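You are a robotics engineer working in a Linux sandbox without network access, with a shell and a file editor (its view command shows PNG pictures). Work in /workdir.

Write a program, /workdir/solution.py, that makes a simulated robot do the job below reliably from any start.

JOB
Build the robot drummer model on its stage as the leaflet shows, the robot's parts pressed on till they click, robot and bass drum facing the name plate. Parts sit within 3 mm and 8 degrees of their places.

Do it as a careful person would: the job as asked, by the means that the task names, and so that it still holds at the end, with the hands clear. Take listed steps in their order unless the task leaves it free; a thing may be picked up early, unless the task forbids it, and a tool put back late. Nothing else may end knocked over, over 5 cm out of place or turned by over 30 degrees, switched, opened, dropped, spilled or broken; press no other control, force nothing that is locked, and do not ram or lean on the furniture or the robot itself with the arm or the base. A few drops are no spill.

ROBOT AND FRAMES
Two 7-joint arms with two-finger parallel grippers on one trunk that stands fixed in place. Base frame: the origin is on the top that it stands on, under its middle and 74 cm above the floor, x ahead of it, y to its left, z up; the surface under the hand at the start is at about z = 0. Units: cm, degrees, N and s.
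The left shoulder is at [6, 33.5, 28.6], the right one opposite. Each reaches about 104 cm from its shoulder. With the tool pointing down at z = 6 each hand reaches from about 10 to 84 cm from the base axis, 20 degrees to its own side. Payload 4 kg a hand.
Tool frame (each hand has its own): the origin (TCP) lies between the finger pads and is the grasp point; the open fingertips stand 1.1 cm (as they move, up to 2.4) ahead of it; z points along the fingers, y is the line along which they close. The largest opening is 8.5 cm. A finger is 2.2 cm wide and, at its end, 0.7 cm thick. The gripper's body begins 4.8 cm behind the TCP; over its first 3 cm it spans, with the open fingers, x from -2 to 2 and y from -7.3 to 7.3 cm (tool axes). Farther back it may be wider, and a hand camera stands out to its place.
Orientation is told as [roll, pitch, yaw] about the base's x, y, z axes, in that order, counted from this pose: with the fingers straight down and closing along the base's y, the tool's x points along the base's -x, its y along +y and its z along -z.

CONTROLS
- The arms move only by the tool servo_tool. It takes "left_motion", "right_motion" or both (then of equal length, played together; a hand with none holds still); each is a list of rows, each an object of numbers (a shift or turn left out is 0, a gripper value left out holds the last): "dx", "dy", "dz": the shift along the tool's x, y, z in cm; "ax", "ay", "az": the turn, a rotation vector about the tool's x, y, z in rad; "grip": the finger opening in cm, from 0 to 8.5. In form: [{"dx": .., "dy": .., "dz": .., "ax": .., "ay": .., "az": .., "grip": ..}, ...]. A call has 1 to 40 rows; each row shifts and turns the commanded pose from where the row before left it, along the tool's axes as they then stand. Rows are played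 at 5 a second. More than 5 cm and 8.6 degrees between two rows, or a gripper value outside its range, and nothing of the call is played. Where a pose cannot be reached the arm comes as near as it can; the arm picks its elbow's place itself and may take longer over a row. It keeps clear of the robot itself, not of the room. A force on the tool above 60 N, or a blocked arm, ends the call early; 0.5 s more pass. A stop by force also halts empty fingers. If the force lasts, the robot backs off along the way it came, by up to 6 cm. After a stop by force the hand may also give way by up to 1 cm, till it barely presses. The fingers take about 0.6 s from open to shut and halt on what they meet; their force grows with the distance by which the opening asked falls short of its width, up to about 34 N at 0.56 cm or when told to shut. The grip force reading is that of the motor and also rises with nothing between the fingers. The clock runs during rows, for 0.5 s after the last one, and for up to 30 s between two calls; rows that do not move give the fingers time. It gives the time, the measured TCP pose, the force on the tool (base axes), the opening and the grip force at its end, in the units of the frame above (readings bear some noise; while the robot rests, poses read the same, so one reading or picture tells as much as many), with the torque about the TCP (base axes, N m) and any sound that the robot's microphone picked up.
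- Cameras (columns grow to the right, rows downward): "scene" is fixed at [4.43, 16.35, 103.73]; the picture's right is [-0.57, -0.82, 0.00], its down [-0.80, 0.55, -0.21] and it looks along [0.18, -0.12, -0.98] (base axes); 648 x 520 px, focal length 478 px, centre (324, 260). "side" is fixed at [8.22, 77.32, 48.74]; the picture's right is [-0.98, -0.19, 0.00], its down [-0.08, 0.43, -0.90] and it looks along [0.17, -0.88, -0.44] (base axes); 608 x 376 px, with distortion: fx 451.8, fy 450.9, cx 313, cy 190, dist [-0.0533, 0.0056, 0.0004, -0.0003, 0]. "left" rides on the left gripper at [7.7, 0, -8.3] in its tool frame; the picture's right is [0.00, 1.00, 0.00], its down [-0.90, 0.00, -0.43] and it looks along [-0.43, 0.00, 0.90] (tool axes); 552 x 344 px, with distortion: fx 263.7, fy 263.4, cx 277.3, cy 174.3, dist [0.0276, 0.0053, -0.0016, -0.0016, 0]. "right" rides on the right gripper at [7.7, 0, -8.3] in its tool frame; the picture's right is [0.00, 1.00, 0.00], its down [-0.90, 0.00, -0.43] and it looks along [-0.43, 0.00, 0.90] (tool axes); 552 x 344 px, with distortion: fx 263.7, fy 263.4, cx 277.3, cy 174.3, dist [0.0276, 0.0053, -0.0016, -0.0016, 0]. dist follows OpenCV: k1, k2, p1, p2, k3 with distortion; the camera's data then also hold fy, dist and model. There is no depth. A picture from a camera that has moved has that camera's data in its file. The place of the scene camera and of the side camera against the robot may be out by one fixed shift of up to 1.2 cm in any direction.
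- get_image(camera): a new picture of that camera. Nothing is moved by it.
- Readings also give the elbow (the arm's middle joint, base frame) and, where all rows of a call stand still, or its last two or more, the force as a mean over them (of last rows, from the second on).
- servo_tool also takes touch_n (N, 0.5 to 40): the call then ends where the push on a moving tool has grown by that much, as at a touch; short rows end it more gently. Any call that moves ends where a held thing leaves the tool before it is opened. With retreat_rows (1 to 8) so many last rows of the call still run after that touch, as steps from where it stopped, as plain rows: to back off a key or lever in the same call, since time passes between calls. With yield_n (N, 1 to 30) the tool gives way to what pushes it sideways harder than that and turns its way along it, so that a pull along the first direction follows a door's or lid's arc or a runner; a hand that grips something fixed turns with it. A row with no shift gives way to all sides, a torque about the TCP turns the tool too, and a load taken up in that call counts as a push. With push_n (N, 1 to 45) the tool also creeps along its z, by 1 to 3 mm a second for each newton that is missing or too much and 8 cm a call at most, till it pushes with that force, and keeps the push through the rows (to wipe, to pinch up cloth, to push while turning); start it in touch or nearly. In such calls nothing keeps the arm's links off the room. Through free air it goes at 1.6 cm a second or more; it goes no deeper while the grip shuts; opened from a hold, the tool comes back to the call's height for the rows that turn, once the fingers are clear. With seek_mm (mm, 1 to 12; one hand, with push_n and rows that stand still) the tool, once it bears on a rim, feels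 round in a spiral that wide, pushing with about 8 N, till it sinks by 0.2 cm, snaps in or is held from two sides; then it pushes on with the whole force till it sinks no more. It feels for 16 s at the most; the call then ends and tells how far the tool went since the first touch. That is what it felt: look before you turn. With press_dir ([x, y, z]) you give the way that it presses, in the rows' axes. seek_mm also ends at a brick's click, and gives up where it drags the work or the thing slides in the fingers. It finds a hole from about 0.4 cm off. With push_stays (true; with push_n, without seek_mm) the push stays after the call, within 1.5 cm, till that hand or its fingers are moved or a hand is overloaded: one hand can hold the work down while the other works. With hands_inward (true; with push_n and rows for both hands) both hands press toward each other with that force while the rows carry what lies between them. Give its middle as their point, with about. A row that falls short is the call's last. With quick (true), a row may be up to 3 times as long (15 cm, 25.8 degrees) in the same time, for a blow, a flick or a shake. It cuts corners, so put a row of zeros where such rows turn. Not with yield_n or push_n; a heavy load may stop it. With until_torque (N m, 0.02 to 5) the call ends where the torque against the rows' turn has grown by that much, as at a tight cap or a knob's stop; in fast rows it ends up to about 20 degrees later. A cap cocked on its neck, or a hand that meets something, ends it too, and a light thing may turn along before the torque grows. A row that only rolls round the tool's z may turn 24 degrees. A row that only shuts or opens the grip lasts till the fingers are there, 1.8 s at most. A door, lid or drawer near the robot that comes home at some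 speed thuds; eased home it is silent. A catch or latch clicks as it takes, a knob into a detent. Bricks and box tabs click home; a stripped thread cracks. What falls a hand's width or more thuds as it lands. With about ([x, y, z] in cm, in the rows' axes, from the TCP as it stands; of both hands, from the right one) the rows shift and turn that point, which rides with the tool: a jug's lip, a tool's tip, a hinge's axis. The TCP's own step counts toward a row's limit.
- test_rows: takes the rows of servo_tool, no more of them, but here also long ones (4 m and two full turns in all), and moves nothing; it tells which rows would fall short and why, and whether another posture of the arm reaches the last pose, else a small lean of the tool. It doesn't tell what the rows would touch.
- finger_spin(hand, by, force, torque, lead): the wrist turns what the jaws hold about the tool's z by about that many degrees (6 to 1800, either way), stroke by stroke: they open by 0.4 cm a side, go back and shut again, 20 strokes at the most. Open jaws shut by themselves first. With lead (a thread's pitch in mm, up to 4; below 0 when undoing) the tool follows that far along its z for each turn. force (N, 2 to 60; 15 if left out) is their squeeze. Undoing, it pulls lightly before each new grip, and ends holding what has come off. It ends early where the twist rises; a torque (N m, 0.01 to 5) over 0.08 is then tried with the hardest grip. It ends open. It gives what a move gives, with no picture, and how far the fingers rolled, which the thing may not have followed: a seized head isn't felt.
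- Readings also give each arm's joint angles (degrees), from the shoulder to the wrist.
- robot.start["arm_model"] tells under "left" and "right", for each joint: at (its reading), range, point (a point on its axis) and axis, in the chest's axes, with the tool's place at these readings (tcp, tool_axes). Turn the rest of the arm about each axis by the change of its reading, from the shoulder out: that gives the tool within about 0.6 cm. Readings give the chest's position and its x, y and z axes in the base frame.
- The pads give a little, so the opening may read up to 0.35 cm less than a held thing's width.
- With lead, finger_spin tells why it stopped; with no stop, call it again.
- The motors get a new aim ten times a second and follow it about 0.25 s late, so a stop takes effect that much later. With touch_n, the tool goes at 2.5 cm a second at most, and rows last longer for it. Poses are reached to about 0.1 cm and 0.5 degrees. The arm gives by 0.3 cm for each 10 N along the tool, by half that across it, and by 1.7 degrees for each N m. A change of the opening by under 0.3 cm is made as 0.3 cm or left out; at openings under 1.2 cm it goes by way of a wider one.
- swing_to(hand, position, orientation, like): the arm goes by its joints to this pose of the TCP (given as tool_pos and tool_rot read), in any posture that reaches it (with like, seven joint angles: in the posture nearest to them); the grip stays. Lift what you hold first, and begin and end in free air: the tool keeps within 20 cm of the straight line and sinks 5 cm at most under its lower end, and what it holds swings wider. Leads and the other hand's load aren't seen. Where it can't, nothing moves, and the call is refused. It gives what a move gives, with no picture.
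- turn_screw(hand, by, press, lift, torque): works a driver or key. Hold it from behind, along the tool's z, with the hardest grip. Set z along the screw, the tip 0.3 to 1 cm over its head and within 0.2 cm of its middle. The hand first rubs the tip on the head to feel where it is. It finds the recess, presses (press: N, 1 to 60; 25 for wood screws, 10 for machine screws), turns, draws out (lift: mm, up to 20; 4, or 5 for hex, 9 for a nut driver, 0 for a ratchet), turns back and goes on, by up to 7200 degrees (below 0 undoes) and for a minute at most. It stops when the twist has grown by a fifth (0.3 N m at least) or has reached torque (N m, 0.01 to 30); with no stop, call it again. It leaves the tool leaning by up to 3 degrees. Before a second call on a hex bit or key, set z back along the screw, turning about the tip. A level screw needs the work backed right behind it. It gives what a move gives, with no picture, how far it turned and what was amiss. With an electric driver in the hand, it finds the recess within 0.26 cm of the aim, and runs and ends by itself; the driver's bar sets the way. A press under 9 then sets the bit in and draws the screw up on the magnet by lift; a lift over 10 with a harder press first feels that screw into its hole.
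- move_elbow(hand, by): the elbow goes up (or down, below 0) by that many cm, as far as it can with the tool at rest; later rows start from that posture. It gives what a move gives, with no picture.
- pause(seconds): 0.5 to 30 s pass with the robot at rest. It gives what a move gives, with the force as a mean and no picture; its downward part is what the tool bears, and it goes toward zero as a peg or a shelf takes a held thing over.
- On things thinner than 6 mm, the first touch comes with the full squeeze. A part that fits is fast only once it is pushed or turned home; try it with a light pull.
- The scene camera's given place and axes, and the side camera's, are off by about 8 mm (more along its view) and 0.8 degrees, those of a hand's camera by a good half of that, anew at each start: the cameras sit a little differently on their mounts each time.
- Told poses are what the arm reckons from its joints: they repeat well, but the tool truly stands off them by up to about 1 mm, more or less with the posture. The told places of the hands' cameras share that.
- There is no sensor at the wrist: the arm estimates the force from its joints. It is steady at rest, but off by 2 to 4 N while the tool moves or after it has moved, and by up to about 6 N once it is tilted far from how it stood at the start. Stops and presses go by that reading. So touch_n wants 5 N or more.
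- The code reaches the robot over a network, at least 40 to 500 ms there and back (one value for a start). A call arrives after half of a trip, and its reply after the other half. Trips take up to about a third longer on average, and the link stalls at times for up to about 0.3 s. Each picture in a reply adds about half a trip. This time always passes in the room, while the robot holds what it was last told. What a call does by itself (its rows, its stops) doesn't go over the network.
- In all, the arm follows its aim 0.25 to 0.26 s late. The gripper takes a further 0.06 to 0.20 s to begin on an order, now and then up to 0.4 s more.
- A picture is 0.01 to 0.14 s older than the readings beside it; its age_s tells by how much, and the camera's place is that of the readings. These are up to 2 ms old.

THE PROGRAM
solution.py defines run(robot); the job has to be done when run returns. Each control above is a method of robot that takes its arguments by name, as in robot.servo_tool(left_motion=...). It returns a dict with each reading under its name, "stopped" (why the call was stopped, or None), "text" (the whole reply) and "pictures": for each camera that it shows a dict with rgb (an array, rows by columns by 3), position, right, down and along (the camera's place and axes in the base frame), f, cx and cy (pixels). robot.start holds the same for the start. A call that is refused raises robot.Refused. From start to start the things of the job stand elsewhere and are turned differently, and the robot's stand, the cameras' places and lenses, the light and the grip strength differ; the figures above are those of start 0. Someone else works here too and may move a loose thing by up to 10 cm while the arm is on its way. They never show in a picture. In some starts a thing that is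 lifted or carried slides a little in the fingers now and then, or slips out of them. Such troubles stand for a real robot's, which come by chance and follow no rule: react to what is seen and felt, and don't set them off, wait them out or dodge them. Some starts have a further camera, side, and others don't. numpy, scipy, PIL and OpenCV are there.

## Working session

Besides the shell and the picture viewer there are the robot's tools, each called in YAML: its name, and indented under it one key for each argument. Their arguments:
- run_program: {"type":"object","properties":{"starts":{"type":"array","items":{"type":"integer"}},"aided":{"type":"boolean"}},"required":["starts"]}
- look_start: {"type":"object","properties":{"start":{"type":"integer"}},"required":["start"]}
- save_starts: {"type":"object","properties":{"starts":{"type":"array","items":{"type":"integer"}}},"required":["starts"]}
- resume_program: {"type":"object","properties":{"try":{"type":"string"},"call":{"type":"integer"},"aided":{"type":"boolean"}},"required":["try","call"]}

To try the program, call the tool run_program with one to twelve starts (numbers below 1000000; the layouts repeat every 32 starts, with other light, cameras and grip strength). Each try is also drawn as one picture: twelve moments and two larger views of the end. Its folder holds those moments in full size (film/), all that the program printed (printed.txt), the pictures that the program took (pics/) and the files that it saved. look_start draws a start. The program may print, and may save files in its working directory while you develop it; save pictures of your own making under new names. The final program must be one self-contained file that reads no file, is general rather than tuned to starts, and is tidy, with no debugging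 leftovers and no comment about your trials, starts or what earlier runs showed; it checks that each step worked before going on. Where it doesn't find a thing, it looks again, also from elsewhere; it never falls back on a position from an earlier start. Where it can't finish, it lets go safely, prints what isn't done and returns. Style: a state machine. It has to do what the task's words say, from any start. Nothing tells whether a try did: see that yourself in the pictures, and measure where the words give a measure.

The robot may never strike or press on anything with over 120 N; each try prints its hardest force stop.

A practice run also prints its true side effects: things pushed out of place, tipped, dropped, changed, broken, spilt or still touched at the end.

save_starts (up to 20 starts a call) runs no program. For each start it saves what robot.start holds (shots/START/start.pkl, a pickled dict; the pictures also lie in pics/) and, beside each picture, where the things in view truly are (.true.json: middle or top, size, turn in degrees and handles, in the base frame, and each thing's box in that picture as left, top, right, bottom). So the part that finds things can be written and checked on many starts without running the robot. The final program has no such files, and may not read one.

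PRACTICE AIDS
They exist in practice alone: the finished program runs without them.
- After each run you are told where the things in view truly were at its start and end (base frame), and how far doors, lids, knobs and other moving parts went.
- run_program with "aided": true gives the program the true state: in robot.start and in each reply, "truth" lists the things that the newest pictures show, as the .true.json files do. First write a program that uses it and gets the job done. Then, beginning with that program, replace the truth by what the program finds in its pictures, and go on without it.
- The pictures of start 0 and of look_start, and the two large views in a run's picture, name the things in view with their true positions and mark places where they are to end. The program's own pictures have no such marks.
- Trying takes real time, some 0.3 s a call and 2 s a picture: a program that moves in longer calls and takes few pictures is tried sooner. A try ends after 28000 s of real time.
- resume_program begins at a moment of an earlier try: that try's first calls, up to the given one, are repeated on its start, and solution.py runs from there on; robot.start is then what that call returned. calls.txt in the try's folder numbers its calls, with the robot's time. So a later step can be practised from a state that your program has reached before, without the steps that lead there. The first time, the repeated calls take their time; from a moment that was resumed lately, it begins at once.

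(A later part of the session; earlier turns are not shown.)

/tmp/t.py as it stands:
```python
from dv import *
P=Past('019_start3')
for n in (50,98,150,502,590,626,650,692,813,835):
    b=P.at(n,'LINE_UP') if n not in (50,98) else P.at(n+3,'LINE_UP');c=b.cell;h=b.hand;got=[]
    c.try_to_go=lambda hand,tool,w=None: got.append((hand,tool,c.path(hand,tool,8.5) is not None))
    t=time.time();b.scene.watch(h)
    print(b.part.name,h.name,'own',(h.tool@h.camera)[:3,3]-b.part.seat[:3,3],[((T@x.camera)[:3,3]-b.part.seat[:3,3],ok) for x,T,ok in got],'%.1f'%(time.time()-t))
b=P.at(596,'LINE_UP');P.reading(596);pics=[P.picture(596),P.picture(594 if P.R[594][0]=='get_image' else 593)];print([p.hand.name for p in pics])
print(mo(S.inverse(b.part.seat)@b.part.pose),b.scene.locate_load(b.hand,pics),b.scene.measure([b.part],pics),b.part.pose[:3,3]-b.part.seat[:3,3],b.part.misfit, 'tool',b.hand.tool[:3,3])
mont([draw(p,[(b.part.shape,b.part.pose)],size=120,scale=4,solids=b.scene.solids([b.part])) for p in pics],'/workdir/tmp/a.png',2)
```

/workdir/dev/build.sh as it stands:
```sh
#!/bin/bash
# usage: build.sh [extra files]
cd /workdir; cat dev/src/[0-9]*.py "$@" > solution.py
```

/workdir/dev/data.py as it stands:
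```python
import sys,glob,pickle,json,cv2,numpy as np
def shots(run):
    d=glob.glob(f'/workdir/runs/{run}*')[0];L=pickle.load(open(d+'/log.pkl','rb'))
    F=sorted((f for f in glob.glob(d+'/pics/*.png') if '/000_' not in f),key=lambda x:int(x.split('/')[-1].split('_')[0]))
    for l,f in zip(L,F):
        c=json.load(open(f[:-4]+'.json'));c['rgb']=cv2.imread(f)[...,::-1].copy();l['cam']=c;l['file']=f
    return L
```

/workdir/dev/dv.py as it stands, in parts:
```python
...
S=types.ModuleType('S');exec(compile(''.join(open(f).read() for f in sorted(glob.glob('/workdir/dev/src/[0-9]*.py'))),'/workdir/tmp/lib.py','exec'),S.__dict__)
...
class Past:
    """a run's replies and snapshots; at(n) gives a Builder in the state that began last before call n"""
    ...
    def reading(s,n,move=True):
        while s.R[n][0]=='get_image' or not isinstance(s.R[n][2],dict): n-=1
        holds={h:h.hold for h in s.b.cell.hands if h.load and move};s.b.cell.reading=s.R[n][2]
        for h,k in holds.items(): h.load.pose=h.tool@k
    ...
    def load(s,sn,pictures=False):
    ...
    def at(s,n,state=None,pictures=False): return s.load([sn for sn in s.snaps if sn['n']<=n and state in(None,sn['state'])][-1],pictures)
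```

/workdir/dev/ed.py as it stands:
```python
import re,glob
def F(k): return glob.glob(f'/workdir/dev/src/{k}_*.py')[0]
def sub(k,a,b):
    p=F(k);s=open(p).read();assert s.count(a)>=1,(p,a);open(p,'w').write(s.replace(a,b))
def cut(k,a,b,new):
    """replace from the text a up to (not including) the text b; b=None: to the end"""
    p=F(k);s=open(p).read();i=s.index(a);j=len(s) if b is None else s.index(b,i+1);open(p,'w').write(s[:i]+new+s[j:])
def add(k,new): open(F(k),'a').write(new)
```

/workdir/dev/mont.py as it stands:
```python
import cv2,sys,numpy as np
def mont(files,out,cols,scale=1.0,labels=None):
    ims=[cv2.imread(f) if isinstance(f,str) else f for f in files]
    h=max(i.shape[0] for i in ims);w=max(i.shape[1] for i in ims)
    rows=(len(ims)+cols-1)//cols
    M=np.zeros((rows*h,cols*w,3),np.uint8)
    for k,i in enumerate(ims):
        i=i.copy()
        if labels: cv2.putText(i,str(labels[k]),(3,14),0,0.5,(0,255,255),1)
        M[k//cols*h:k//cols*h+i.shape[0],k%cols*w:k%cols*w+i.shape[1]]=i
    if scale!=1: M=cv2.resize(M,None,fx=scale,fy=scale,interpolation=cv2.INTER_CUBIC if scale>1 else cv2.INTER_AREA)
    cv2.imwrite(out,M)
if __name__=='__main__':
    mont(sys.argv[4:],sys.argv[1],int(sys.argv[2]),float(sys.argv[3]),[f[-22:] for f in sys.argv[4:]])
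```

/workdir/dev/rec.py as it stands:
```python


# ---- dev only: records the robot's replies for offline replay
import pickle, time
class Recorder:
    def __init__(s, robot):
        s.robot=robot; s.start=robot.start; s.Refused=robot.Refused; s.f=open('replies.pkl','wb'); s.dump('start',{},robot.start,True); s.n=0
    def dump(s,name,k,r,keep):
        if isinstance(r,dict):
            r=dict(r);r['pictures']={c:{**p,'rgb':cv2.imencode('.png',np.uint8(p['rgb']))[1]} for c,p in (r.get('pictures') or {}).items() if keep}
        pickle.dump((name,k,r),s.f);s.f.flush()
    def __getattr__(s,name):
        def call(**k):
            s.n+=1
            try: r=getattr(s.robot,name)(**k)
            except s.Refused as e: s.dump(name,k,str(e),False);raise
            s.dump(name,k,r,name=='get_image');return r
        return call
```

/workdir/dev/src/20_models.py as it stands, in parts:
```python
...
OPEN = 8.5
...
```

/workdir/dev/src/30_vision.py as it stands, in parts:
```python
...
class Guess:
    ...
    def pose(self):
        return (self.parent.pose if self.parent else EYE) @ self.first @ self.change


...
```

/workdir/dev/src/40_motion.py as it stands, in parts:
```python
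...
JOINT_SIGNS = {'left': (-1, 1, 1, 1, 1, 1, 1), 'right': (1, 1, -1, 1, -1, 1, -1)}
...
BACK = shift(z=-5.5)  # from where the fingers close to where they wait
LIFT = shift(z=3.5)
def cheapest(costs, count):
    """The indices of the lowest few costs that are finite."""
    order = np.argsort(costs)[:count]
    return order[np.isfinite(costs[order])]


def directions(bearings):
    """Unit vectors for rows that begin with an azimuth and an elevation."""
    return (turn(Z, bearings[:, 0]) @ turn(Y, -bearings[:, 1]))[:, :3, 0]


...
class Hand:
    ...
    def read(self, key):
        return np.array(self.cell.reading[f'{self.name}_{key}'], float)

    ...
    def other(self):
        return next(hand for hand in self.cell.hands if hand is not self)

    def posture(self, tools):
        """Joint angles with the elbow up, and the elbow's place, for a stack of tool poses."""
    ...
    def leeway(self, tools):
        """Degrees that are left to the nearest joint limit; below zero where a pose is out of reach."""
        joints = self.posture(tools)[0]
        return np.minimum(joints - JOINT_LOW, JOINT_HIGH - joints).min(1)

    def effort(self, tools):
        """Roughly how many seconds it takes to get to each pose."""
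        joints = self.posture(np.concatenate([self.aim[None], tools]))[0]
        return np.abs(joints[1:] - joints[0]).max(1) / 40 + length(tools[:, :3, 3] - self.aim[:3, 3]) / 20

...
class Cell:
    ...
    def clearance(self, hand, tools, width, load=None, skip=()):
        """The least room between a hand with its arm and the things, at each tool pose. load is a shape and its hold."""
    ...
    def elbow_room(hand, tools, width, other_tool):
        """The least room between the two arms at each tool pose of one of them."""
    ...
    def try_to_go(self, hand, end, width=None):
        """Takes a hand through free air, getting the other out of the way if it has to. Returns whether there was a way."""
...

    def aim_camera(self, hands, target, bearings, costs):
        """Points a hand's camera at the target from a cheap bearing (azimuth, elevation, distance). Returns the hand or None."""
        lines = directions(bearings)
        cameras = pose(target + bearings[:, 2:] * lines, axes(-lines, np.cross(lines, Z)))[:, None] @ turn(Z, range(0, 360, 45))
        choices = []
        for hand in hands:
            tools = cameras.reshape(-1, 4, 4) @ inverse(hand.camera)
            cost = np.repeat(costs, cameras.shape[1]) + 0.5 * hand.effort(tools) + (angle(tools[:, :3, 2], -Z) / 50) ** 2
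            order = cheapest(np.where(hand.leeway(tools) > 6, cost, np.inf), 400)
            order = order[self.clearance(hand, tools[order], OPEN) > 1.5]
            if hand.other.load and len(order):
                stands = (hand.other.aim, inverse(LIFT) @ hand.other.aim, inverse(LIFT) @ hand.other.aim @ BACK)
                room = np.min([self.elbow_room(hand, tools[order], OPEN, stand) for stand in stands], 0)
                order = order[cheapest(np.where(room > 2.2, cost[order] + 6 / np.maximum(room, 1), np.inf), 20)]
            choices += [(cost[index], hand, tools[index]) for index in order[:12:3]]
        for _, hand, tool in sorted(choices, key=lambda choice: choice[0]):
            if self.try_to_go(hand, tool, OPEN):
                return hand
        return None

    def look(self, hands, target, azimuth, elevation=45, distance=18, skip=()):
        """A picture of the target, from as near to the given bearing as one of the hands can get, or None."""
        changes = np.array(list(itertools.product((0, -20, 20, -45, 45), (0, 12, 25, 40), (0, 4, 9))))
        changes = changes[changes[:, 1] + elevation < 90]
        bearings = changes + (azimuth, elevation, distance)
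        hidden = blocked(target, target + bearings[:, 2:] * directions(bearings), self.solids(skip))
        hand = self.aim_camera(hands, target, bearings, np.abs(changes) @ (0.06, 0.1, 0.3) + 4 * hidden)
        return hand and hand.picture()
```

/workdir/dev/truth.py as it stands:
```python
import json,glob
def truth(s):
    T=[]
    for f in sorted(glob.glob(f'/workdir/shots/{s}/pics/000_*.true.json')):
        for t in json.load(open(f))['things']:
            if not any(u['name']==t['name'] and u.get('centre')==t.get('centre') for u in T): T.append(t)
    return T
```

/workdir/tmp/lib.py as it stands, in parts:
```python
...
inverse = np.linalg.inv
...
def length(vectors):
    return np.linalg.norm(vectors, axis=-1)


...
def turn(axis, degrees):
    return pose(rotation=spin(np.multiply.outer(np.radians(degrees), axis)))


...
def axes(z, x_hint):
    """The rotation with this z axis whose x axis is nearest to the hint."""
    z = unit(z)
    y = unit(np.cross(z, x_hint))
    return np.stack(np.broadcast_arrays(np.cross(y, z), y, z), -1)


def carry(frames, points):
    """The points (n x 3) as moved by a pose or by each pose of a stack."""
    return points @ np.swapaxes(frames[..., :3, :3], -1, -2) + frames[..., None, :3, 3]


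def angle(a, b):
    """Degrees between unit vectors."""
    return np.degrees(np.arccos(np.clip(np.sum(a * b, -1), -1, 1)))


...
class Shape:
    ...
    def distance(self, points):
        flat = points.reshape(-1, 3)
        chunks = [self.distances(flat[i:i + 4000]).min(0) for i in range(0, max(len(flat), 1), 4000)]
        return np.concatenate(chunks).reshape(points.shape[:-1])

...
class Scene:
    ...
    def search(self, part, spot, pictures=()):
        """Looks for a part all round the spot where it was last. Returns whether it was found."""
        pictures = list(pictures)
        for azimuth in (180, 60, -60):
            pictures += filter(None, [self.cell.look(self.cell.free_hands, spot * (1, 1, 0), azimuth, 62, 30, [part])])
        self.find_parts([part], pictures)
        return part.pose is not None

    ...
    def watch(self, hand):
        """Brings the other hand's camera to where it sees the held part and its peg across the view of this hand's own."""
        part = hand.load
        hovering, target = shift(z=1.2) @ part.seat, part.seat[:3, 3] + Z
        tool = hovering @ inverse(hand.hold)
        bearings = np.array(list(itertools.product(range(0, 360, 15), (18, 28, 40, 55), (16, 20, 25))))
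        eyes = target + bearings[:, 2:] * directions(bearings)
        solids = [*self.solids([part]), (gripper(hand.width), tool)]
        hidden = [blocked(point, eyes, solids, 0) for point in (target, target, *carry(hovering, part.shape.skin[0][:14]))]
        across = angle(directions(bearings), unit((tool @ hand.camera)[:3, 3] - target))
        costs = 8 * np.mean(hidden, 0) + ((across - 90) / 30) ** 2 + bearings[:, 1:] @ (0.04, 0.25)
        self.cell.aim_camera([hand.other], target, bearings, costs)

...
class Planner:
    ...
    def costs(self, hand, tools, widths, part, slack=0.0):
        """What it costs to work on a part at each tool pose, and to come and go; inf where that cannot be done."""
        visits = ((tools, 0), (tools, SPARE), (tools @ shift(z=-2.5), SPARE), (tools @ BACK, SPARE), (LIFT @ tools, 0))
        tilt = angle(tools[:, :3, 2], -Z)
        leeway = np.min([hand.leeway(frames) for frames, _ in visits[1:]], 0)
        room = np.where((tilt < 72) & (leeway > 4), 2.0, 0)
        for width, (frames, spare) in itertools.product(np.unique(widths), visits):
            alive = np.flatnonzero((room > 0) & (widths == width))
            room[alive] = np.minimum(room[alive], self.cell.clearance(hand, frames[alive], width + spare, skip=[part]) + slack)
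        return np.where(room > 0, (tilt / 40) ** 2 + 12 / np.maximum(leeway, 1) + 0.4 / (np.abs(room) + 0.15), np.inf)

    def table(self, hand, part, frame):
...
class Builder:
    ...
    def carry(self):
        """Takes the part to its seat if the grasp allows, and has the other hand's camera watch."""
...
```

```bash
cd /workdir && cat > /tmp/e.py <<'EOF'
from ed import *
cut(40,"    def aim_camera(","    def look(",'''    def aim_camera(self, hands, target, bearings, costs):
        """Has a hand's camera see the target from a cheap bearing: azimuth, elevation, distance. Returns the hand."""
        lines = directions(bearings)
        rolls, glances = np.array(list(itertools.product(range(0, 360, 45), (0, -22, 22)))).T
        cameras = pose(target + bearings[:, 2:] * lines, axes(-lines, np.cross(lines, Z)))
        cameras = (cameras[:, None] @ turn(Z, rolls) @ turn(Y, glances)).reshape(-1, 4, 4)
        costs, choices = np.add.outer(costs, np.abs(glances) / 20).ravel(), []
        for hand in hands:
            tools = cameras @ inverse(hand.camera)
            cost = costs + 0.5 * hand.effort(tools) + (angle(tools[:, :3, 2], -Z) / 50) ** 2
            order = cheapest(np.where(hand.leeway(tools) > 6, cost, np.inf), 4000)
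            if hand.other.load:
                lowered = inverse(LIFT) @ hand.other.aim
                for stand in (hand.other.aim, lowered, lowered @ BACK):
                    order = order[self.elbow_room(hand, tools[order], OPEN, stand) > 2.5]
            order = order[:600][self.clearance(hand, tools[order[:600]], OPEN) > 1.5]
            choices += [(cost[index], hand, tools[index]) for index in order[:48:8]]
        for _, hand, tool in sorted(choices, key=lambda choice: choice[0]):
            if self.try_to_go(hand, tool, OPEN):
                return hand
        return None

''')
sub(50,"(18, 28, 40, 55), (16, 20, 25))","(20, 32, 45, 60), (16, 20, 25, 31))")
sub(60,"""        return np.where(room > 0, (tilt / 40) ** 2 + 12 / np.maximum(leeway, 1) + 0.4 / (np.abs(room) + 0.15), np.inf)
""","""        crossing = np.maximum(10 - hand.side * (tools[:, 1, 3] - 20 * tools[:, 1, 2]), 0)
        costs = (tilt / 40) ** 2 + (crossing / 20) ** 2 + 12 / np.maximum(leeway, 1) + 0.4 / (np.abs(room) + 0.15)
        return np.where(room > 0, costs, np.inf)
""")
EOF
dev/py /tmp/e.py && sed -i '/^b=P.at(596/,$d' /tmp/t.py && dev/py /tmp/t.py
```

```text
legs right own [-7.46 -0.82 16.91] [(array([18.15,  4.86,  7.84]), True), (array([16.61, 16.61,  9.55]), True), (array([14.99, 14.99, 14.25]), True), (array([20.6, 20.6, 11.6]), False), (array([20.48,  5.49, 14.25]), True), (array([ 8.84, 15.31, 18.68]), True)] 1.5
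right arm left own [-4.47 -0.58 15.  ] [(array([ 11.75, -20.34,   9.55]), True), (array([ 11.75, -20.34,   9.55]), True), (array([ 14.57, -25.23,  11.6 ]), True), (array([ -0.  , -29.13,  11.6 ]), True), (array([ 14.57, -25.23,  11.6 ]), True), (array([-20.48,  -5.49,  14.25]), True)] 0.4
head left own [ 0.91 -7.48 14.91] [(array([18.15, -4.86,  7.84]), True), (array([22.69, -6.08,  9.55]), False), (array([  6.08, -22.69,   9.55]), True), (array([23.49, -0.  ,  9.55]), True), (array([  4.86, -18.15,   7.84]), True), (array([22.69, -6.08,  9.55]), True)] 1.5
snare drum right own [-1.97  9.72 14.62] [(array([11.75, 20.34,  9.55]), True), (array([ 0.  , 29.13, 11.6 ]), True), (array([22.77, 13.14, 17.43]), True), (array([18.59, 18.59, 17.43]), True), (array([22.77, 13.14, 17.43]), True), (array([18.59, 18.59, 17.43]), True)] 0.5
snare drum right own [-1.99  9.7  13.2 ] [(array([ 7.54, 28.14, 11.6 ]), True), (array([25.39,  6.8 , 17.43]), False), (array([22.77, 13.14, 17.43]), False), (array([18.59, 18.59, 17.43]), True), (array([-14.57,  25.23,  11.6 ]), True), (array([18.59, 18.59, 17.43]), False)] 2.5
floor tom left own [ 0.63 -9.77 13.59] [(array([-22.69,   6.08,   9.55]), False), (array([ 14.57, -25.23,  11.6 ]), True), (array([ -0.  , -29.13,  11.6 ]), True), (array([  7.54, -28.14,  11.6 ]), True), (array([-14.99,  14.99,  14.25]), False), (array([ 13.14, -22.77,  17.43]), True)] 1.9
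bass drum right own [ 0.97 -7.86 17.63] [(array([-6.08, 22.69,  9.55]), True), (array([-6.08, 22.69,  9.55]), True), (array([ 7.54, 28.14, 11.6 ]), True), (array([ 6.08, 22.69,  9.55]), False), (array([ 4.58, 17.08, 18.68]), True), (array([-7.54, 28.14, 11.6 ]), True)] 1.1
small tom right own [ 4.97 -5.68 15.29] [(array([-10.6 ,  18.36,  14.25]), True), (array([-6.08, 22.69,  9.55]), True), (array([-14.57,  25.23,  11.6 ]), True), (array([-23.49,   0.  ,   9.55]), True), (array([-10.6 ,  18.36,  14.25]), True), (array([-13.14,  22.77,  17.43]), True)] 0.2
small cymbal's stand right own [ 4.49 -6.08 18.61] [(array([-9.4 , 16.28,  7.84]), True), (array([-13.29,  13.29,   7.84]), True), (array([ 4.86, 18.15,  7.84]), True), (array([ 9.4 , 16.28,  7.84]), True), (array([-20.6,  20.6,  11.6]), True), (array([ 0.  , 21.2 , 14.25]), True)] 1.2
small cymbal right own [-8.18  6.24 11.74] [(array([16.61, 16.61,  9.55]), True), (array([-16.61, -16.61,   9.55]), False), (array([20.34, 11.75,  9.55]), True), (array([14.57, 25.23, 11.6 ]), True), (array([ 7.54, 28.14, 11.6 ]), True), (array([18.36, 10.6 , 14.25]), True)] 1.9
```

```bash
cd /workdir && python3 dev/lint.py | grep -v "unused local"; dev/build.sh dev/rec.py dev/log.py; wc -l solution.py
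```

```text
unused globals []
long [722, 773, 1235, 1356, 1365, 1540, 1564, 1581]
1935 solution.py
```

run_program:
  starts: [3,0,1,11]

```text
start 3: the program ran to its end; ended at 791 s after 474 calls; force stops 0; side effects: none; picture: runs/020_start3/film.png
truly, at the start (base frame, cm): model stage middle [39.1, 2.9, 2.2], turned 96.0 degrees; model bass drum middle [42.8, 22.5, 5.3], turned -90.0 degrees; small model tom middle [21.9, 23.7, 2.3], turned -81.0 degrees; large model tom middle [21.4, 35.7, 2.7], turned 9.0 degrees; model floor tom middle [43.3, 35.0, 3.5], turned -90.0 degrees; model snare drum middle [33.3, 28.5, 3.4], turned -90.0 degrees; model cymbal stand middle [33.3, 19.5, 6.3], turned -90.0 degrees; large model cymbal middle [9.9, 21.2, 0.8], turned 16.0 degrees; model cymbal stand middle [45.3, -14.5, 6.3], turned -90.0 degrees; small model cymbal middle [19.1, 0.2, 1.7], turned -156.0 degrees; seated robot legs middle [43.4, -30.5, 3.7], turned -90.0 degrees; robot torso middle [43.8, -22.0, 3.6], turned -90.0 degrees; robot arm middle [30.2, -39.2, 1.5], turned -73.0 degrees; robot arm middle [28.2, -24.0, 2.4], turned -90.0 degrees; robot head middle [21.5, -18.9, 2.2], turned -169.0 degrees; drummer leaflet middle [62.3, 0.4, 13.3], turned -91.0 degrees
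truly, at the end (base frame, cm): model stage middle [39.1, 2.9, 2.2], turned 96.0 degrees; model bass drum middle [44.3, 3.4, 6.9], turned 96.0 degrees; small model tom middle [44.0, 6.0, 11.7], turned 39.0 degrees; large model tom middle [44.6, 0.8, 12.1], turned 49.0 degrees; model floor tom middle [37.1, -4.0, 5.1], turned 137.0 degrees; model snare drum middle [35.6, 9.1, 5.0], turned -9.0 degrees; model cymbal stand middle [45.4, -6.3, 7.9], turned 10.0 degrees; large model cymbal middle [45.4, -6.3, 13.1], turned 16.0 degrees; model cymbal stand middle [43.2, 13.2, 7.9], turned -133.0 degrees; small model cymbal middle [43.2, 13.2, 13.1], turned -96.0 degrees; seated robot legs middle [34.8, 2.4, 5.3], turned 96.0 degrees; robot torso middle [33.3, 2.2, 9.8], turned 96.0 degrees; robot arm middle [35.6, 5.7, 11.0], turned 96.0 degrees; robot arm middle [36.3, -0.7, 11.0], turned 96.0 degrees; robot head middle [33.3, 2.2, 12.8], turned 96.0 degrees; teal band t-shirt middle [37.7, 61.9, 3.6], its own corners (two of the hem, then the upper outer ends) [[37.3, 69.8, 0.5], [38.1, 62.6, 0.5], [27.9, 57.0, 0.5], [45.4, 67.4, 0.5]], the middle of its top edge [35.4, 53.5, 0.9], 21% lying open
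truly, parts that move: seventh cooler louvre turns from 0 (shut) to 35 (open) degrees: 0 at the start, 0 to 0 on the way, 0 at the end
The drummer is built.
clock 791 setbacks 0

start 0: the program ran to its end; ended at 928 s after 538 calls; force stops 0; side effects: none; picture: runs/020_start0/film.png
truly, at the start (base frame, cm): model stage middle [37.3, -2.5, 2.2], turned -90.0 degrees; model bass drum middle [42.8, 17.5, 5.3], turned -90.0 degrees; small model tom middle [12.6, 13.4, 1.4], turned -132.0 degrees; large model tom middle [20.7, 31.2, 2.7], turned 92.0 degrees; model floor tom middle [43.3, 30.0, 3.5], turned -90.0 degrees; model snare drum middle [22.8, 4.4, 3.4], turned 53.0 degrees; model cymbal stand middle [33.8, 13.3, 6.3], turned -145.0 degrees; large model cymbal middle [14.0, 21.6, 0.8], turned -173.0 degrees; model cymbal stand middle [45.3, -19.5, 6.3], turned -90.0 degrees; small model cymbal middle [14.8, -8.3, 0.8], turned -178.0 degrees; seated robot legs middle [43.3, -35.5, 3.7], turned -90.0 degrees; robot torso middle [43.8, -27.0, 3.6], turned -90.0 degrees; robot arm middle [14.2, -23.6, 0.6], turned 169.0 degrees; robot arm middle [24.1, -32.3, 1.5], turned -119.0 degrees; robot head middle [27.4, -43.3, 1.6], turned -170.0 degrees; drummer leaflet middle [63.4, -4.2, 13.3], turned -91.0 degrees
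truly, at the end (base frame, cm): model stage middle [37.4, -2.5, 2.2], turned -90.0 degrees; model bass drum middle [32.2, -2.5, 6.9], turned -92.0 degrees; small model tom middle [32.1, -5.1, 11.7], turned 148.0 degrees; large model tom middle [32.3, 0.1, 12.1], turned 152.0 degrees; model floor tom middle [40.2, 4.1, 5.1], turned 10.0 degrees; model snare drum middle [40.2, -9.1, 5.0], turned -12.0 degrees; model cymbal stand middle [32.2, 7.3, 7.9], turned -65.0 degrees; large model cymbal middle [32.2, 7.3, 13.1], turned 167.0 degrees; model cymbal stand middle [32.2, -12.3, 7.9], turned -70.0 degrees; small model cymbal middle [32.2, -12.3, 13.1], turned 162.0 degrees; seated robot legs middle [41.7, -2.5, 5.3], turned -90.0 degrees; robot torso middle [43.2, -2.5, 9.8], turned -90.0 degrees; robot arm middle [40.6, -5.7, 11.0], turned -90.0 degrees; robot arm middle [40.6, 0.7, 11.0], turned -90.0 degrees; robot head middle [43.2, -2.5, 12.8], turned -89.0 degrees; teal band t-shirt middle [37.8, 56.9, 3.6], its own corners (two of the hem, then the upper outer ends) [[37.3, 64.8, 0.5], [38.1, 57.6, 0.5], [27.9, 52.0, 0.5], [45.4, 62.4, 0.5]], the middle of its top edge [35.4, 48.5, 0.9], 21% lying open
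truly, parts that move: cooler cool button slides from 0 (shut) to 1 (open) mm: -0 at the start, -0 to -0 on the way, -0 at the end; cooler swing button slides from 0 (shut) to 1 (open) mm: -0 at the start, -0 to -0 on the way, -0 at the end
PICK, snare drum: it is not where it was
The drummer is built.
clock 928 setbacks 1

start 1: the program ran to its end; ended at 908 s after 530 calls; force stops 0; side effects: none; picture: runs/020_start1/film.png
truly, at the start (base frame, cm): model stage middle [37.3, -2.5, 2.2], turned -90.0 degrees; model bass drum middle [42.8, 17.5, 5.3], turned -90.0 degrees; small model tom middle [21.0, 13.8, 2.3], turned 153.0 degrees; large model tom middle [19.2, 30.4, 2.7], turned -17.0 degrees; model floor tom middle [43.3, 30.0, 3.5], turned -90.0 degrees; model snare drum middle [23.4, 20.6, 3.4], turned -70.0 degrees; model cymbal stand middle [33.3, 14.5, 6.3], turned -90.0 degrees; large model cymbal middle [10.5, 10.7, 0.8], turned -155.0 degrees; model cymbal stand middle [45.3, -19.5, 6.3], turned -90.0 degrees; small model cymbal middle [21.7, -4.0, 1.7], turned 19.0 degrees; seated robot legs middle [43.3, -35.5, 3.7], turned -90.0 degrees; robot torso middle [51.5, -31.3, 1.8], turned 95.0 degrees; robot arm middle [16.5, -21.9, 0.6], turned -103.0 degrees; robot arm middle [20.1, -30.5, 1.5], turned -108.0 degrees; robot head middle [31.8, -43.4, 1.6], turned -76.0 degrees; drummer leaflet middle [62.1, -4.4, 13.3], turned -87.0 degrees
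truly, at the end (base frame, cm): model stage middle [37.4, -2.5, 2.2], turned -90.0 degrees; model bass drum middle [32.2, -2.5, 6.9], turned -91.0 degrees; small model tom middle [32.1, -5.1, 11.7], turned -85.0 degrees; large model tom middle [32.2, 0.1, 12.1], turned 23.0 degrees; model floor tom middle [40.2, 4.1, 5.1], turned 10.0 degrees; model snare drum middle [40.2, -9.1, 5.0], turned -30.0 degrees; model cymbal stand middle [32.2, 7.3, 7.9], turned -30.0 degrees; large model cymbal middle [32.2, 7.3, 13.1], turned -75.0 degrees; model cymbal stand middle [32.1, -12.3, 7.9], turned -70.0 degrees; small model cymbal middle [32.1, -12.3, 13.1], turned 18.0 degrees; seated robot legs middle [41.7, -2.5, 5.3], turned -90.0 degrees; robot torso middle [43.2, -2.5, 9.8], turned -90.0 degrees; robot arm middle [40.6, -5.7, 11.0], turned -90.0 degrees; robot arm middle [40.5, 0.7, 11.0], turned -90.0 degrees; robot head middle [43.2, -2.5, 12.8], turned -89.0 degrees; teal band t-shirt middle [37.8, 56.9, 3.6], its own corners (two of the hem, then the upper outer ends) [[37.3, 64.8, 0.5], [38.1, 57.6, 0.5], [27.9, 52.0, 0.5], [45.4, 62.4, 0.5]], the middle of its top edge [35.4, 48.5, 0.9], 21% lying open
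truly, parts that move: cooler swing button slides from 0 (shut) to 1 (open) mm: -0 at the start, -0 to -0 on the way, -0 at the end
The drummer is built.
clock 908 setbacks 0

start 11: the program ran to its end; ended at 1370 s after 660 calls; force stops 0; side effects: pressed on project rack with the arm or base; picture: runs/020_start11/film.png
truly, at the start (base frame, cm): model stage middle [32.3, -2.5, 2.2], turned -90.0 degrees; model bass drum middle [37.8, 17.5, 5.3], turned -90.0 degrees; small model tom middle [17.5, 23.8, 2.3], turned 144.0 degrees; large model tom middle [17.1, 34.3, 2.7], turned 58.0 degrees; model floor tom middle [38.3, 30.0, 3.5], turned -90.0 degrees; model snare drum middle [17.9, 4.8, 3.4], turned 159.0 degrees; model cymbal stand middle [28.3, 14.5, 6.3], turned -90.0 degrees; large model cymbal middle [0.2, 10.6, 0.8], turned -44.0 degrees; model cymbal stand middle [49.0, -16.5, 4.8], turned 30.0 degrees; small model cymbal middle [15.9, -6.3, 1.7], turned 20.0 degrees; seated robot legs middle [38.3, -35.5, 3.7], turned -90.0 degrees; robot torso middle [38.8, -27.0, 3.6], turned -90.0 degrees; robot arm middle [13.4, -25.2, 1.5], turned -118.0 degrees; robot arm middle [19.9, -42.0, 1.0], turned -91.0 degrees; robot head middle [23.3, -36.5, 2.2], turned -90.0 degrees; drummer leaflet middle [58.2, -2.5, 13.3], turned -90.0 degrees
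truly, at the end (base frame, cm): model stage middle [32.4, -2.5, 2.2], turned -90.0 degrees; model bass drum middle [27.1, -2.5, 6.9], turned -92.0 degrees; small model tom middle [27.0, -5.1, 11.7], turned 144.0 degrees; large model tom middle [27.2, 0.1, 12.1], turned 111.0 degrees; model floor tom middle [35.2, 4.1, 5.1], turned -170.0 degrees; model snare drum middle [35.1, -9.1, 5.0], turned 55.0 degrees; model cymbal stand middle [27.2, 7.3, 7.9], turned -110.0 degrees; large model cymbal middle [27.2, 7.2, 13.1], turned -31.0 degrees; model cymbal stand middle [49.1, -16.5, 4.7], turned 30.0 degrees; small model cymbal middle [15.9, -6.3, 1.7], turned 20.0 degrees; seated robot legs middle [36.7, -2.5, 5.3], turned -90.0 degrees; robot torso middle [38.2, -2.5, 9.8], turned -91.0 degrees; robot arm middle [35.5, -5.7, 11.0], turned -91.0 degrees; robot arm middle [35.6, 0.7, 11.0], turned -91.0 degrees; robot head middle [38.2, -2.5, 12.8], turned -91.0 degrees; teal band t-shirt middle [32.8, 56.9, 3.6], its own corners (two of the hem, then the upper outer ends) [[32.3, 64.8, 0.5], [33.1, 57.6, 0.5], [22.9, 52.0, 0.5], [40.4, 62.4, 0.5]], the middle of its top edge [30.4, 48.5, 0.9], 21% lying open
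truly, parts that move: cooler cool button slides from 0 (shut) to 1 (open) mm: -0 at the start, -0 to -0 on the way, -0 at the end
arm on something outside); the commanded pose is now the measured one
FIND, right arm: the right arm was stopped: stopped in row 2 (right hand): the arm was blocked (upper arm on something outside); the commanded pose is now the measured one
PASS_ON, left arm: the right arm was stopped: stopped in row 10 (right hand): the arm was blocked (upper arm on something outside); the commanded pose is now the measured one
PASS_ON, left arm: the right arm was stopped: stopped in row 4 (right hand): the arm was blocked (upper arm on something outside); the commanded pose is now the measured one
FIND, left arm: the left arm was stopped: stopped in row 18 (right hand): the arm was blocked (upper arm on something outside); the commanded pose is now the measured one
FIND, left arm: the right arm was stopped: stopped in row 2 (right hand): the arm was blocked (upper arm on something outside); the commanded pose is now the measured one
PICK, small cymbal's stand: the fingers met something on the way
PICK, small cymbal's stand: the right arm was stopped: stopped in row 7 (right hand): the arm was blocked (upper arm on something outside); the commanded pose is now the measured one
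PICK, small cymbal's stand: the right arm was stopped: stopped in row 3 (right hand): the arm was blocked (upper arm on something outside); the commanded pose is now the measured one
PICK, small cymbal's stand: the right arm was stopped: stopped in row 3 (right hand): the arm was blocked (upper arm on something outside); the commanded pose is now the measured one
PICK, small cymbal's stand: the right arm was stopped: stopped in row 3 (right hand): the arm was blocked (upper arm on something outside); the commanded pose is now the measured one
PICK, small cymbal's stand: the right arm was stopped: stopped in row 3 (right hand): the arm was blocked (upper arm on something outside); the commanded pose is now the measured one
PICK, small cymbal's stand: the right arm was stopped: stopped in row 6 (right hand): the arm was blocked (upper arm on something outside); the commanded pose is now the measured one
PICK, small cymbal's stand: the right arm was stopped: stopped in row 9 (right hand): the arm was blocked (upper arm on something outside); the commanded pose is now the measured one
CARRY, large cymbal: the right arm was stopped: stopped in row 13 (right hand): the held thing left the tool; the commanded pose is now the measured one
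Not done: small cymbal's stand, small cymbal
clock 1370 setbacks 17
```

```bash
cd /workdir; grep -n -B3 -A1 "blocked" runs/020_start11/log.txt | cut -c1-220 | head -90
```

```text
33- 235 #92    no way left [ 33.2  -12.11  11.39] [ 0.79  0.28 -0.55]
34- 235 #92    no way left [ 29.97 -11.42  18.4 ] [ 0.72 -0.05 -0.69]
35- 235 #92    no way left [47.16  5.78 18.23] [-0.15 -0.93 -0.35]
36: 243 #93    stop left row 13 (left hand): the arm was blocked (upper arm on something outside); the commanded po [32.23 33.82 20.05] [ 0.5 -0.8 -2.5] 
37: 243 #93   !! the left arm was stopped: stopped in row 13 (left hand): the arm was blocked (upper arm on something outside); the commanded pose is now the measured one
38- 243 #93 RECOVER torso right
--
56- 277 #116    measure 2 [0.75 0.62 0.59] stage [ 0.01  0.05 -0.01] [ 0.02 -0.02 -0.    0.02 -0.07 -0.52] [ 0.01 -0.01  0.01 -0.25 -0.02 -0.26]
57- 277 #116 FIND right arm right
58- 277 #116 PICK right arm right
59: 288 #118    stop right row 18 (right hand): the arm was blocked (upper arm on something outside); the commanded p [ 25.81 -44.09  15.4 ] [0.3 0.4 0.1] 
60: 288 #118   !! the right arm was stopped: stopped in row 18 (right hand): the arm was blocked (upper arm on something outside); the commanded pose is now the measured one
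61- 288 #118 RECOVER right arm right
62- 288 #120    measure 2 [0.76] stage [ 0.01 -0.1   0.02]
63- 288 #120 FIND right arm right
64: 290 #121    stop right row 4 (right hand): the arm was blocked (upper arm on something outside); the commanded po [ 24.32 -42.47  16.03] [ 0.8 -0.1  0.8] 
65: 290 #121   !! the right arm was stopped: stopped in row 4 (right hand): the arm was blocked (upper arm on something outside); the commanded pose is now the measured one
66- 290 #121 RECOVER right arm right
67- 290 #123    measure 2 [0.74] stage [ 0.   -0.01 -0.03]
68- 290 #123 FIND right arm right
69: 292 #124    stop right row 2 (right hand): the arm was blocked (upper arm on something outside); the commanded po [ 24.01 -41.69  16.06] [ 0.4 -0.1  0.4] 
70: 292 #124   !! the right arm was stopped: stopped in row 2 (right hand): the arm was blocked (upper arm on something outside); the commanded pose is now the measured one
71- 292 #124 RECOVER right arm right
--
116- 448 #196    no way right [ 38.34 -17.6   13.34] [-0.67  0.52 -0.53]
117- 455 #198    no way right [ 42.87 -21.59  12.93] [-0.27  0.93 -0.26]
118- 461 #200    no way right [ 39.68 -13.99  13.91] [-0.69  0.55 -0.47]
119: 478 #205    stop right row 10 (right hand): the arm was blocked (upper arm on something outside); the commanded p [ 27.36 -32.5   14.24] [-1.8 -0.8 -0.5] 
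120: 478 #205   !! the right arm was stopped: stopped in row 10 (right hand): the arm was blocked (upper arm on something outside); the commanded pose is now the measured one
121- 478 #205 RECOVER left arm left
--
123- 478 #207 CARRY left arm left
124- 478 #208    load True 0.58 [ 0.14 -0.01  0.    0.03  0.24 -0.38]
125- 478 #208 PASS_ON left arm left
126: 486 #211    stop right row 4 (right hand): the arm was blocked (upper arm on something outside); the commanded po [ 31.85 -30.77  16.26] [-0.6  0.3  0.8] 
127: 486 #211   !! the right arm was stopped: stopped in row 4 (right hand): the arm was blocked (upper arm on something outside); the commanded pose is now the measured one
128- 486 #211 RECOVER left arm left
--
132- 486 #214 SET_DOWN left arm left
133- 494 #216    stop left row 17 ( [ 36.93 -20.15   4.4 ] [-0.3 -0.3  2.9] h -7.81
134- 497 #218 FIND left arm left
135: 502 #219    stop left row 18 (right hand): the arm was blocked (upper arm on something outside); the commanded p [31.82 26.   24.02] [0.5 0.1 0.3] 
136: 502 #219   !! the left arm was stopped: stopped in row 18 (right hand): the arm was blocked (upper arm on something outside); the commanded pose is now the measured one
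137- 502 #219 RECOVER left arm left
138- 502 #221    measure 2 [0.61] stage [-0.08  0.17 -0.  ]
139- 502 #221 FIND left arm left
140: 504 #222    stop right row 2 (right hand): the arm was blocked (upper arm on something outside); the commanded po [ 31.95 -30.96  16.64] [-0.5  0.   0.4] 
141: 504 #222   !! the right arm was stopped: stopped in row 2 (right hand): the arm was blocked (upper arm on something outside); the commanded pose is now the measured one
142- 504 #222 RECOVER left arm left
--
384-1146 #560    confirm small cymbal's stand True 0.33 True [ 45.15 -16.61   0.86   3.5   45.46   8.69]
385-1146 #560    found []
386-1146 #560 PICK small cymbal's stand left
387:1156 #562    stop right row 7 (right hand): the arm was blocked (upper arm on something outside); the commanded po [ 43.92 -20.65  14.68] [ 0.9 -0.5 -1. ] 
388:1156 #562   !! the right arm was stopped: stopped in row 7 (right hand): the arm was blocked (upper arm on something outside); the commanded pose is now the measured one
389-1156 #562 RECOVER small cymbal's stand left
--
391-1156 #564 FIND small cymbal's stand left
392-1156 #564 PICK small cymbal's stand left
393-1156 #564    no way right [ 51.27 -15.24  11.81] [-0.29 -0.18 -0.94]
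394:1161 #565    stop right row 3 (right hand): the arm was blocked (upper arm on something outside); the commanded po [ 44.23 -20.14  15.33] [ 1.2  0.6 -1.6] 
395:1161 #565   !! the right arm was stopped: stopped in row 3 (right hand): the arm was blocked (upper arm on something outside); the commanded pose is now the measured one
396-1161 #565 RECOVER small cymbal's stand left
--
400-1161 #567    no way right [ 51.27 -15.24  11.81] [-0.29 -0.18 -0.94]
401-1161 #567    no way right [ 51.15 -15.31  11.43] [-0.29 -0.18 -0.94]
402-1161 #567    no way right [ 51.36 -15.18  12.09] [-0.29 -0.18 -0.94]
403:1168 #568    stop right row 3 (right hand): the arm was blocked (upper arm on something outside); the commanded po [ 44.33 -19.65  15.33] [ 1.2  0.2 -0.8] 
404:1168 #568   !! the right arm was stopped: stopped in row 3 (right hand): the arm was blocked (upper arm on something outside); the commanded pose is now the measured one
405-1168 #568 RECOVER small cymbal's stand left
406-1168 #570    measure 2 [0.75] stage [0. 0. 0.]
407-1168 #570 FIND small cymbal's stand left
408-1168 #570 PICK small cymbal's stand left
409:1173 #571    stop right row 3 (right hand): the arm was blocked (upper arm on something outside); the commanded po [ 45.92 -19.2   16.44] [ 1.1  0.7 -0.9] 
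410:1173 #571   !! the right arm was stopped: stopped in row 3 (right hand): the arm was blocked (upper arm on something outside); the commanded pose is now the measured one
411-1173 #571 RECOVER small cymbal's stand left
--
414-1173 #573 PICK small cymbal's stand left
415-1173 #573    no way right [ 51.27 -15.24  11.81] [-0.29 -0.18 -0.94]
416-1173 #573    no way right [ 51.15 -15.31  11.43] [-0.29 -0.18 -0.94]
417:1178 #574    stop right row 3 (right hand): the arm was blocked (upper arm on something outside); the commanded po [ 47.31 -18.5   17.11] [-0.6  0.6 -1.2] 
418:1178 #574   !! the right arm was stopped: stopped in row 3 (right hand): the arm was blocked (upper arm on something outside); the commanded pose is now the measured one
419-1178 #574 RECOVER small cymbal's stand left
--
421-1181 #577 FIND small cymbal's stand left
422-1181 #577 PICK small cymbal's stand left
423-1181 #577    no way right [ 51.36 -15.18  12.09] [-0.29 -0.18 -0.94]
424:1190 #579    stop right row 6 (right hand): the arm was blocked (upper arm on something outside); the commanded po [ 45.32 -14.69  17.21] [0.3 0.4 0.1] 
425:1190 #579   !! the right arm was stopped: stopped in row 6 (right hand): the arm was blocked (upper arm on something outside); the commanded pose is now the measured one
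426-1190 #579 RECOVER small cymbal's stand left
```

View /workdir/runs/020_start11/film.png

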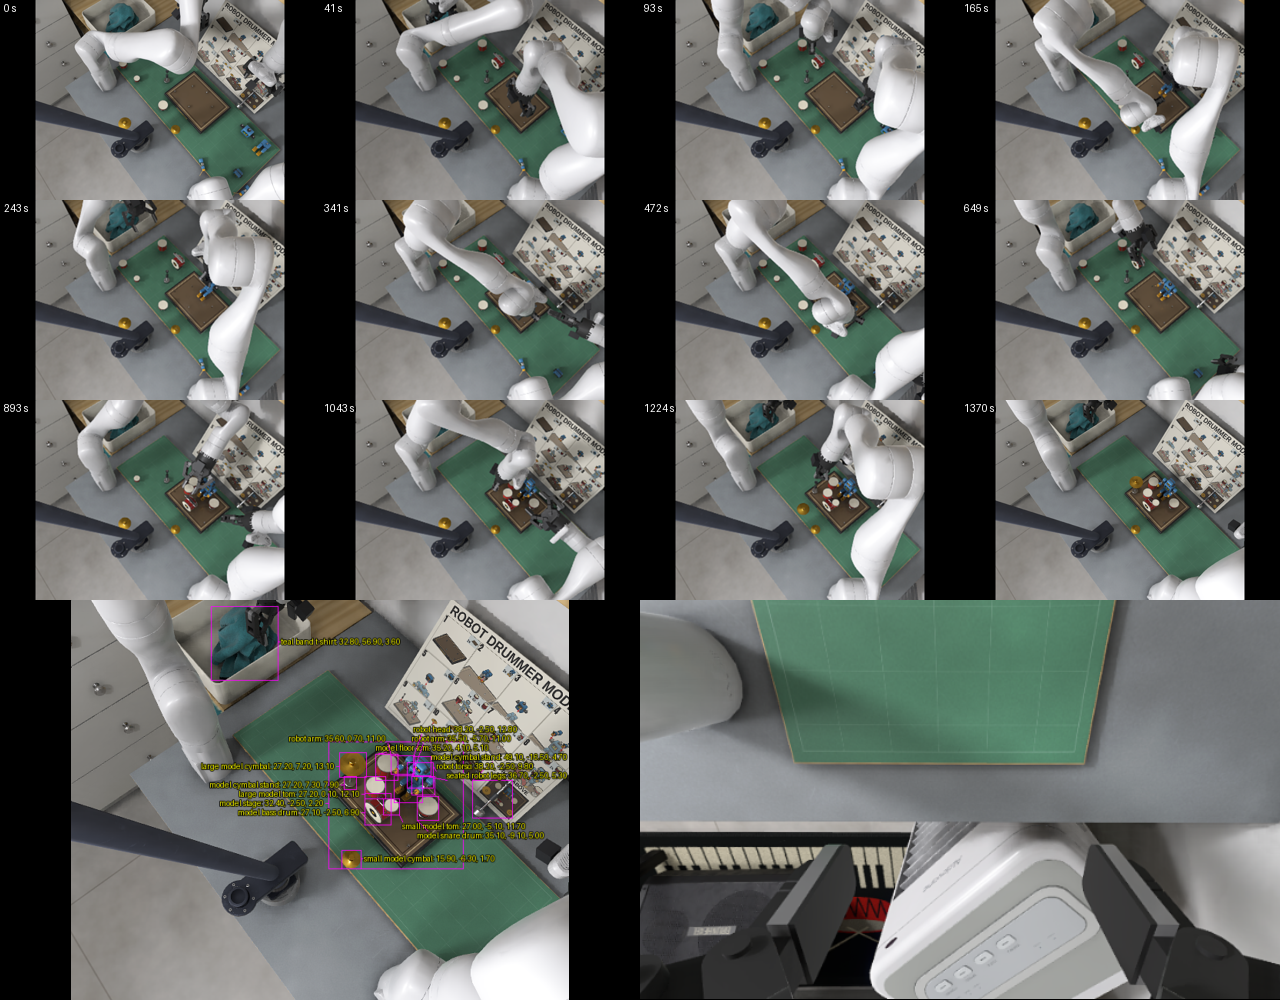

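```bash
cd /workdir && cat > /tmp/t.py <<'EOF'
from dv import *
P=Past('020_start11');b=P.at(300);print('board',b.scene.board.pose[:3,3])
for i,(n,k,r) in enumerate(P.R):
    if isinstance(r,dict) and r.get('stopped') and 'blocked' in r['stopped']:
        P.reading(i,False);h=b.cell.hands['(right' in r['stopped']]
        j,e=h.posture(h.tool[None]);print(i,h.name,'elbow',h.read('elbow'),'model',e[0],'j',h.read('joint angles')*S.JOINT_SIGNS[h.name],'room %.1f'%(b.scene.rack.shape.distance(S.carry(S.inverse(b.scene.rack.pose),h.read('elbow')[None]))[0]))
E=[]
for i,(n,k,r) in enumerate(P.R):
    if isinstance(r,dict) and n!='get_image' and not(r.get('stopped') and 'blocked' in r['stopped']):
        for h in ('left','right'):
            e=np.array(r[h+'_elbow']);d=b.scene.rack.shape.distance(S.carry(S.inverse(b.scene.rack.pose),e[None]))[0]
            E.append((round(float(d),1),h,tuple(e.round(0).tolist())))
print(sorted(set(E))[:14])
import json
for s in (11,):
  for f in glob.glob(f'/workdir/shots/{s}/pics/*.true.json'):
    T=json.load(open(f));T=T if isinstance(T,list) else T.get('things',T)
    for t in T:
        if not re.search('model|robot|leaflet',t['name']): print(f[-20:],{k:v for k,v in t.items() if k not in('box',)})
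EOF
dev/py /tmp/t.py | cut -c1-260
```

```text
board [29.42 -2.73  0.  ]
93 left elbow [30.3 38.6 62.5] model [21.61 47.17 64.99] j [ 11.2  35.8  44.4 118.4 -42.4  94.4   7.6] room 5.6
118 right elbow [ 31.11 -24.49  61.29] model [ 18.54 -40.19  68.11] j [ 21.   38.1 -76.1 121.6  27.7  73.4 105.2] room 6.3
121 right elbow [ 30.61 -25.81  62.02] model [ 18.   -40.61  68.19] j [ 18.5  36.7 -74.9 122.7  26.7  76.3 102.9] room 6.1
124 right elbow [ 30.69 -25.99  62.  ] model [ 18.25 -40.71  68.1 ] j [ 18.   36.7 -73.9 123.   26.6  77.1 101.9] room 6.1
205 right elbow [ 29.1 -38.3  63.4] model [ 22.98 -45.8   64.9 ] j [-11.4  33.7 -35.4 126.6  37.2  75.6  86.6] room 6.3
211 right elbow [ 30.89 -39.4   61.9 ] model [ 24.99 -47.01  63.43] j [-13.   37.2 -33.1 121.3  43.4  84.6  90.8] room 6.1
219 right elbow [ 30.89 -39.4   61.9 ] model [ 25.   -47.    63.43] j [-13.   37.2 -33.1 121.4  43.5  84.6  90.7] room 6.1
222 right elbow [ 30.89 -39.4   61.9 ] model [ 24.95 -46.99  63.46] j [-13.   37.1 -33.1 120.5  42.9  85.6  91.1] room 6.1
562 right elbow [ 28.11 -34.8   64.41] model [ 22.39 -25.05  66.52] j [ -2.9  32.4  41.6 106.1 -35.9  59.4 -50.3] room 6.8
565 right elbow [ 28.   -34.71  64.4 ] model [ 21.88 -24.82  66.68] j [ -2.5  32.2  43.1 105.8 -37.7  60.5 -56.5] room 6.9
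568 right elbow [ 28.   -34.11  64.51] model [ 21.3  -24.32  66.81] j [ -0.9  32.1  44.  107.  -41.2  60.2 -60.7] room 6.8
571 right elbow [ 27.29 -32.7   64.91] model [ 21.47 -24.13  66.7 ] j [  2.6  30.9  39.3 104.2 -39.2  60.7 -69.8] room 7.4
574 right elbow [ 27.31 -31.5   64.81] model [ 22.24 -23.75  66.28] j [  5.9  31.   34.9 100.4 -36.5  61.9 -80.3] room 7.4
579 right elbow [ 27.31 -28.71  64.59] model [ 22.73 -22.29  65.68] j [ 13.1  31.6  29.2  96.4 -27.8  64.6 -76.3] room 7.5
583 right elbow [ 28.4  -29.41  63.99] model [ 23.29 -22.31  65.43] j [ 10.8  33.   32.4  93.  -29.2  70.  -91. ] room 6.5
[(5.7, 'left', (30.0, 39.0, 62.0)), (6.1, 'right', (31.0, -39.0, 62.0)), (6.4, 'right', (29.0, -38.0, 63.0)), (6.7, 'left', (30.0, 22.0, 61.0)), (6.9, 'left', (27.0, 38.0, 65.0)), (7.2, 'left', (27.0, 25.0, 64.0)), (7.2, 'left', (31.0, 21.0, 60.0)), (7.2, 'rig
```

```bash
cd /workdir && cat > /tmp/t.py <<'EOF'
from dv import *
import collections
for run in ('020_start11','020_start0'):
  P=Past(run);b=P.at(300);T=collections.Counter();N=collections.Counter();last=0;out=[]
  for i,(n,k,r) in enumerate(P.R):
    if isinstance(r,dict) and n!='get_image' and i:
        T[n]+=r['clock']-last;N[n]+=1
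        if n in('move_elbow','swing_to'):
            h=b.cell.hands[k['hand']=='right'];P.reading(i-1,False);e0=h.read('elbow');m0=h.posture(h.tool[None])[1][0];t0=h.tool
            P.reading(i,False);out.append((n[0],round(k.get('by',0),1),'%.1f>%.1f'%(S.length(e0-m0),S.length(h.read('elbow')-m0)),'%.1fs'%(r['clock']-last),'%.2f'%S.length(h.tool[:3,3]-t0[:3,3])))
        last=r['clock']
  print(T,N);print(*[' '.join(map(str,o)) for o in out[:40]],sep=' | ')
  print([r['text'][:300] for n,k,r in P.R if n=='move_elbow'][3])
EOF
dev/py /tmp/t.py; ls shots | head -40 | tr '\n' ' '; ls shots/0/pics 2>/dev/null
```

```text
Counter({'servo_tool': 1322.4000000000003, 'move_elbow': 32.69999999999982, 'swing_to': 14.600000000000001}) Counter({'servo_tool': 396, 'move_elbow': 17, 'swing_to': 1})
m 5.7 18.1>10.0 1.8s 0.01 | m 19.8 45.1>45.1 1.2s 0.01 | s 0 45.1>0.9 14.6s 0.05 | m 5.0 15.8>4.8 2.3s 0.12 | m 2.8 10.5>5.6 1.7s 0.00 | m 3.5 12.7>4.9 1.6s 0.06 | m 2.6 9.1>5.6 1.7s 0.03 | m 9.1 20.7>4.4 3.0s 0.08 | m 4.4 13.9>5.1 2.2s 0.02 | m 5.0 16.5>5.8 2.3s 0.02 | m 4.5 13.1>4.1 2.3s 0.01 | m 4.6 14.4>5.7 2.5s 0.04 | m 4.3 13.6>3.0 1.8s 0.03 | m 2.8 10.9>5.4 1.7s 0.02 | m 2.4 9.6>5.6 1.6s 0.01 | m 2.1 12.4>8.4 1.6s 0.03 | m 2.8 10.0>4.5 1.8s 0.00 | m 2.3 9.2>4.4 1.6s 0.02
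clock: 298.7
left_tool_pos: [22.09, 1.57, 22.16]
left_tool_rot: [13.9, -33.7, 11.1]
left_contact_force: [-0.9, 0.5, 0.0]
left_torque: [0.29, 0.07, -0.08]
left_width: 8.51
left_gripper_force: 0.0
left_joint angles: [74.7, 26.0, -18.9, 103.8, 36.3, 79.6, 55.4]
left_elbow: [11.4, 15.5, 66.52]
right_too
Counter({'servo_tool': 911.5, 'move_elbow': 16.10000000000001}) Counter({'servo_tool': 329, 'move_elbow': 10})
m 2.9 11.1>5.5 1.7s 0.06 | m 2.5 9.5>5.3 1.4s 0.04 | m 4.1 14.4>4.9 1.5s 0.08 | m 3.1 10.8>3.4 1.5s 0.05 | m 2.5 9.1>5.1 1.3s 0.04 | m 1.9 9.5>7.4 1.3s 0.03 | m 5.9 16.0>5.7 2.2s 0.06 | m 3.6 11.7>4.2 1.6s 0.04 | m 3.0 10.8>5.1 1.6s 0.04 | m 5.5 15.7>5.2 2.0s 0.05
clock: 371.1
left_tool_pos: [33.29, -15.96, 13.01]
left_tool_rot: [21.0, -8.0, -179.6]
left_contact_force: [-0.5, -1.3, 0.7]
left_torque: [0.13, -0.04, 0.05]
left_width: 1.61
left_gripper_force: 33.9
left_joint angles: [67.1, 38.6, 26.6, 94.6, -49.7, 50.3, -15.9]
left_elbow: [16.9, 8.79, 61.3]
right
0 1 10 11 12 13 14 15 16 17 18 19 2 20 21 22 23 24 25 26 27 28 29 3 30 31 4 5 6 7 8 9 000_left.json
000_left.png
000_left.true.json
000_right.json
000_right.png
000_right.true.json
000_scene.json
000_scene.png
000_scene.true.json
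000_side.json
000_side.png
000_side.true.json
```

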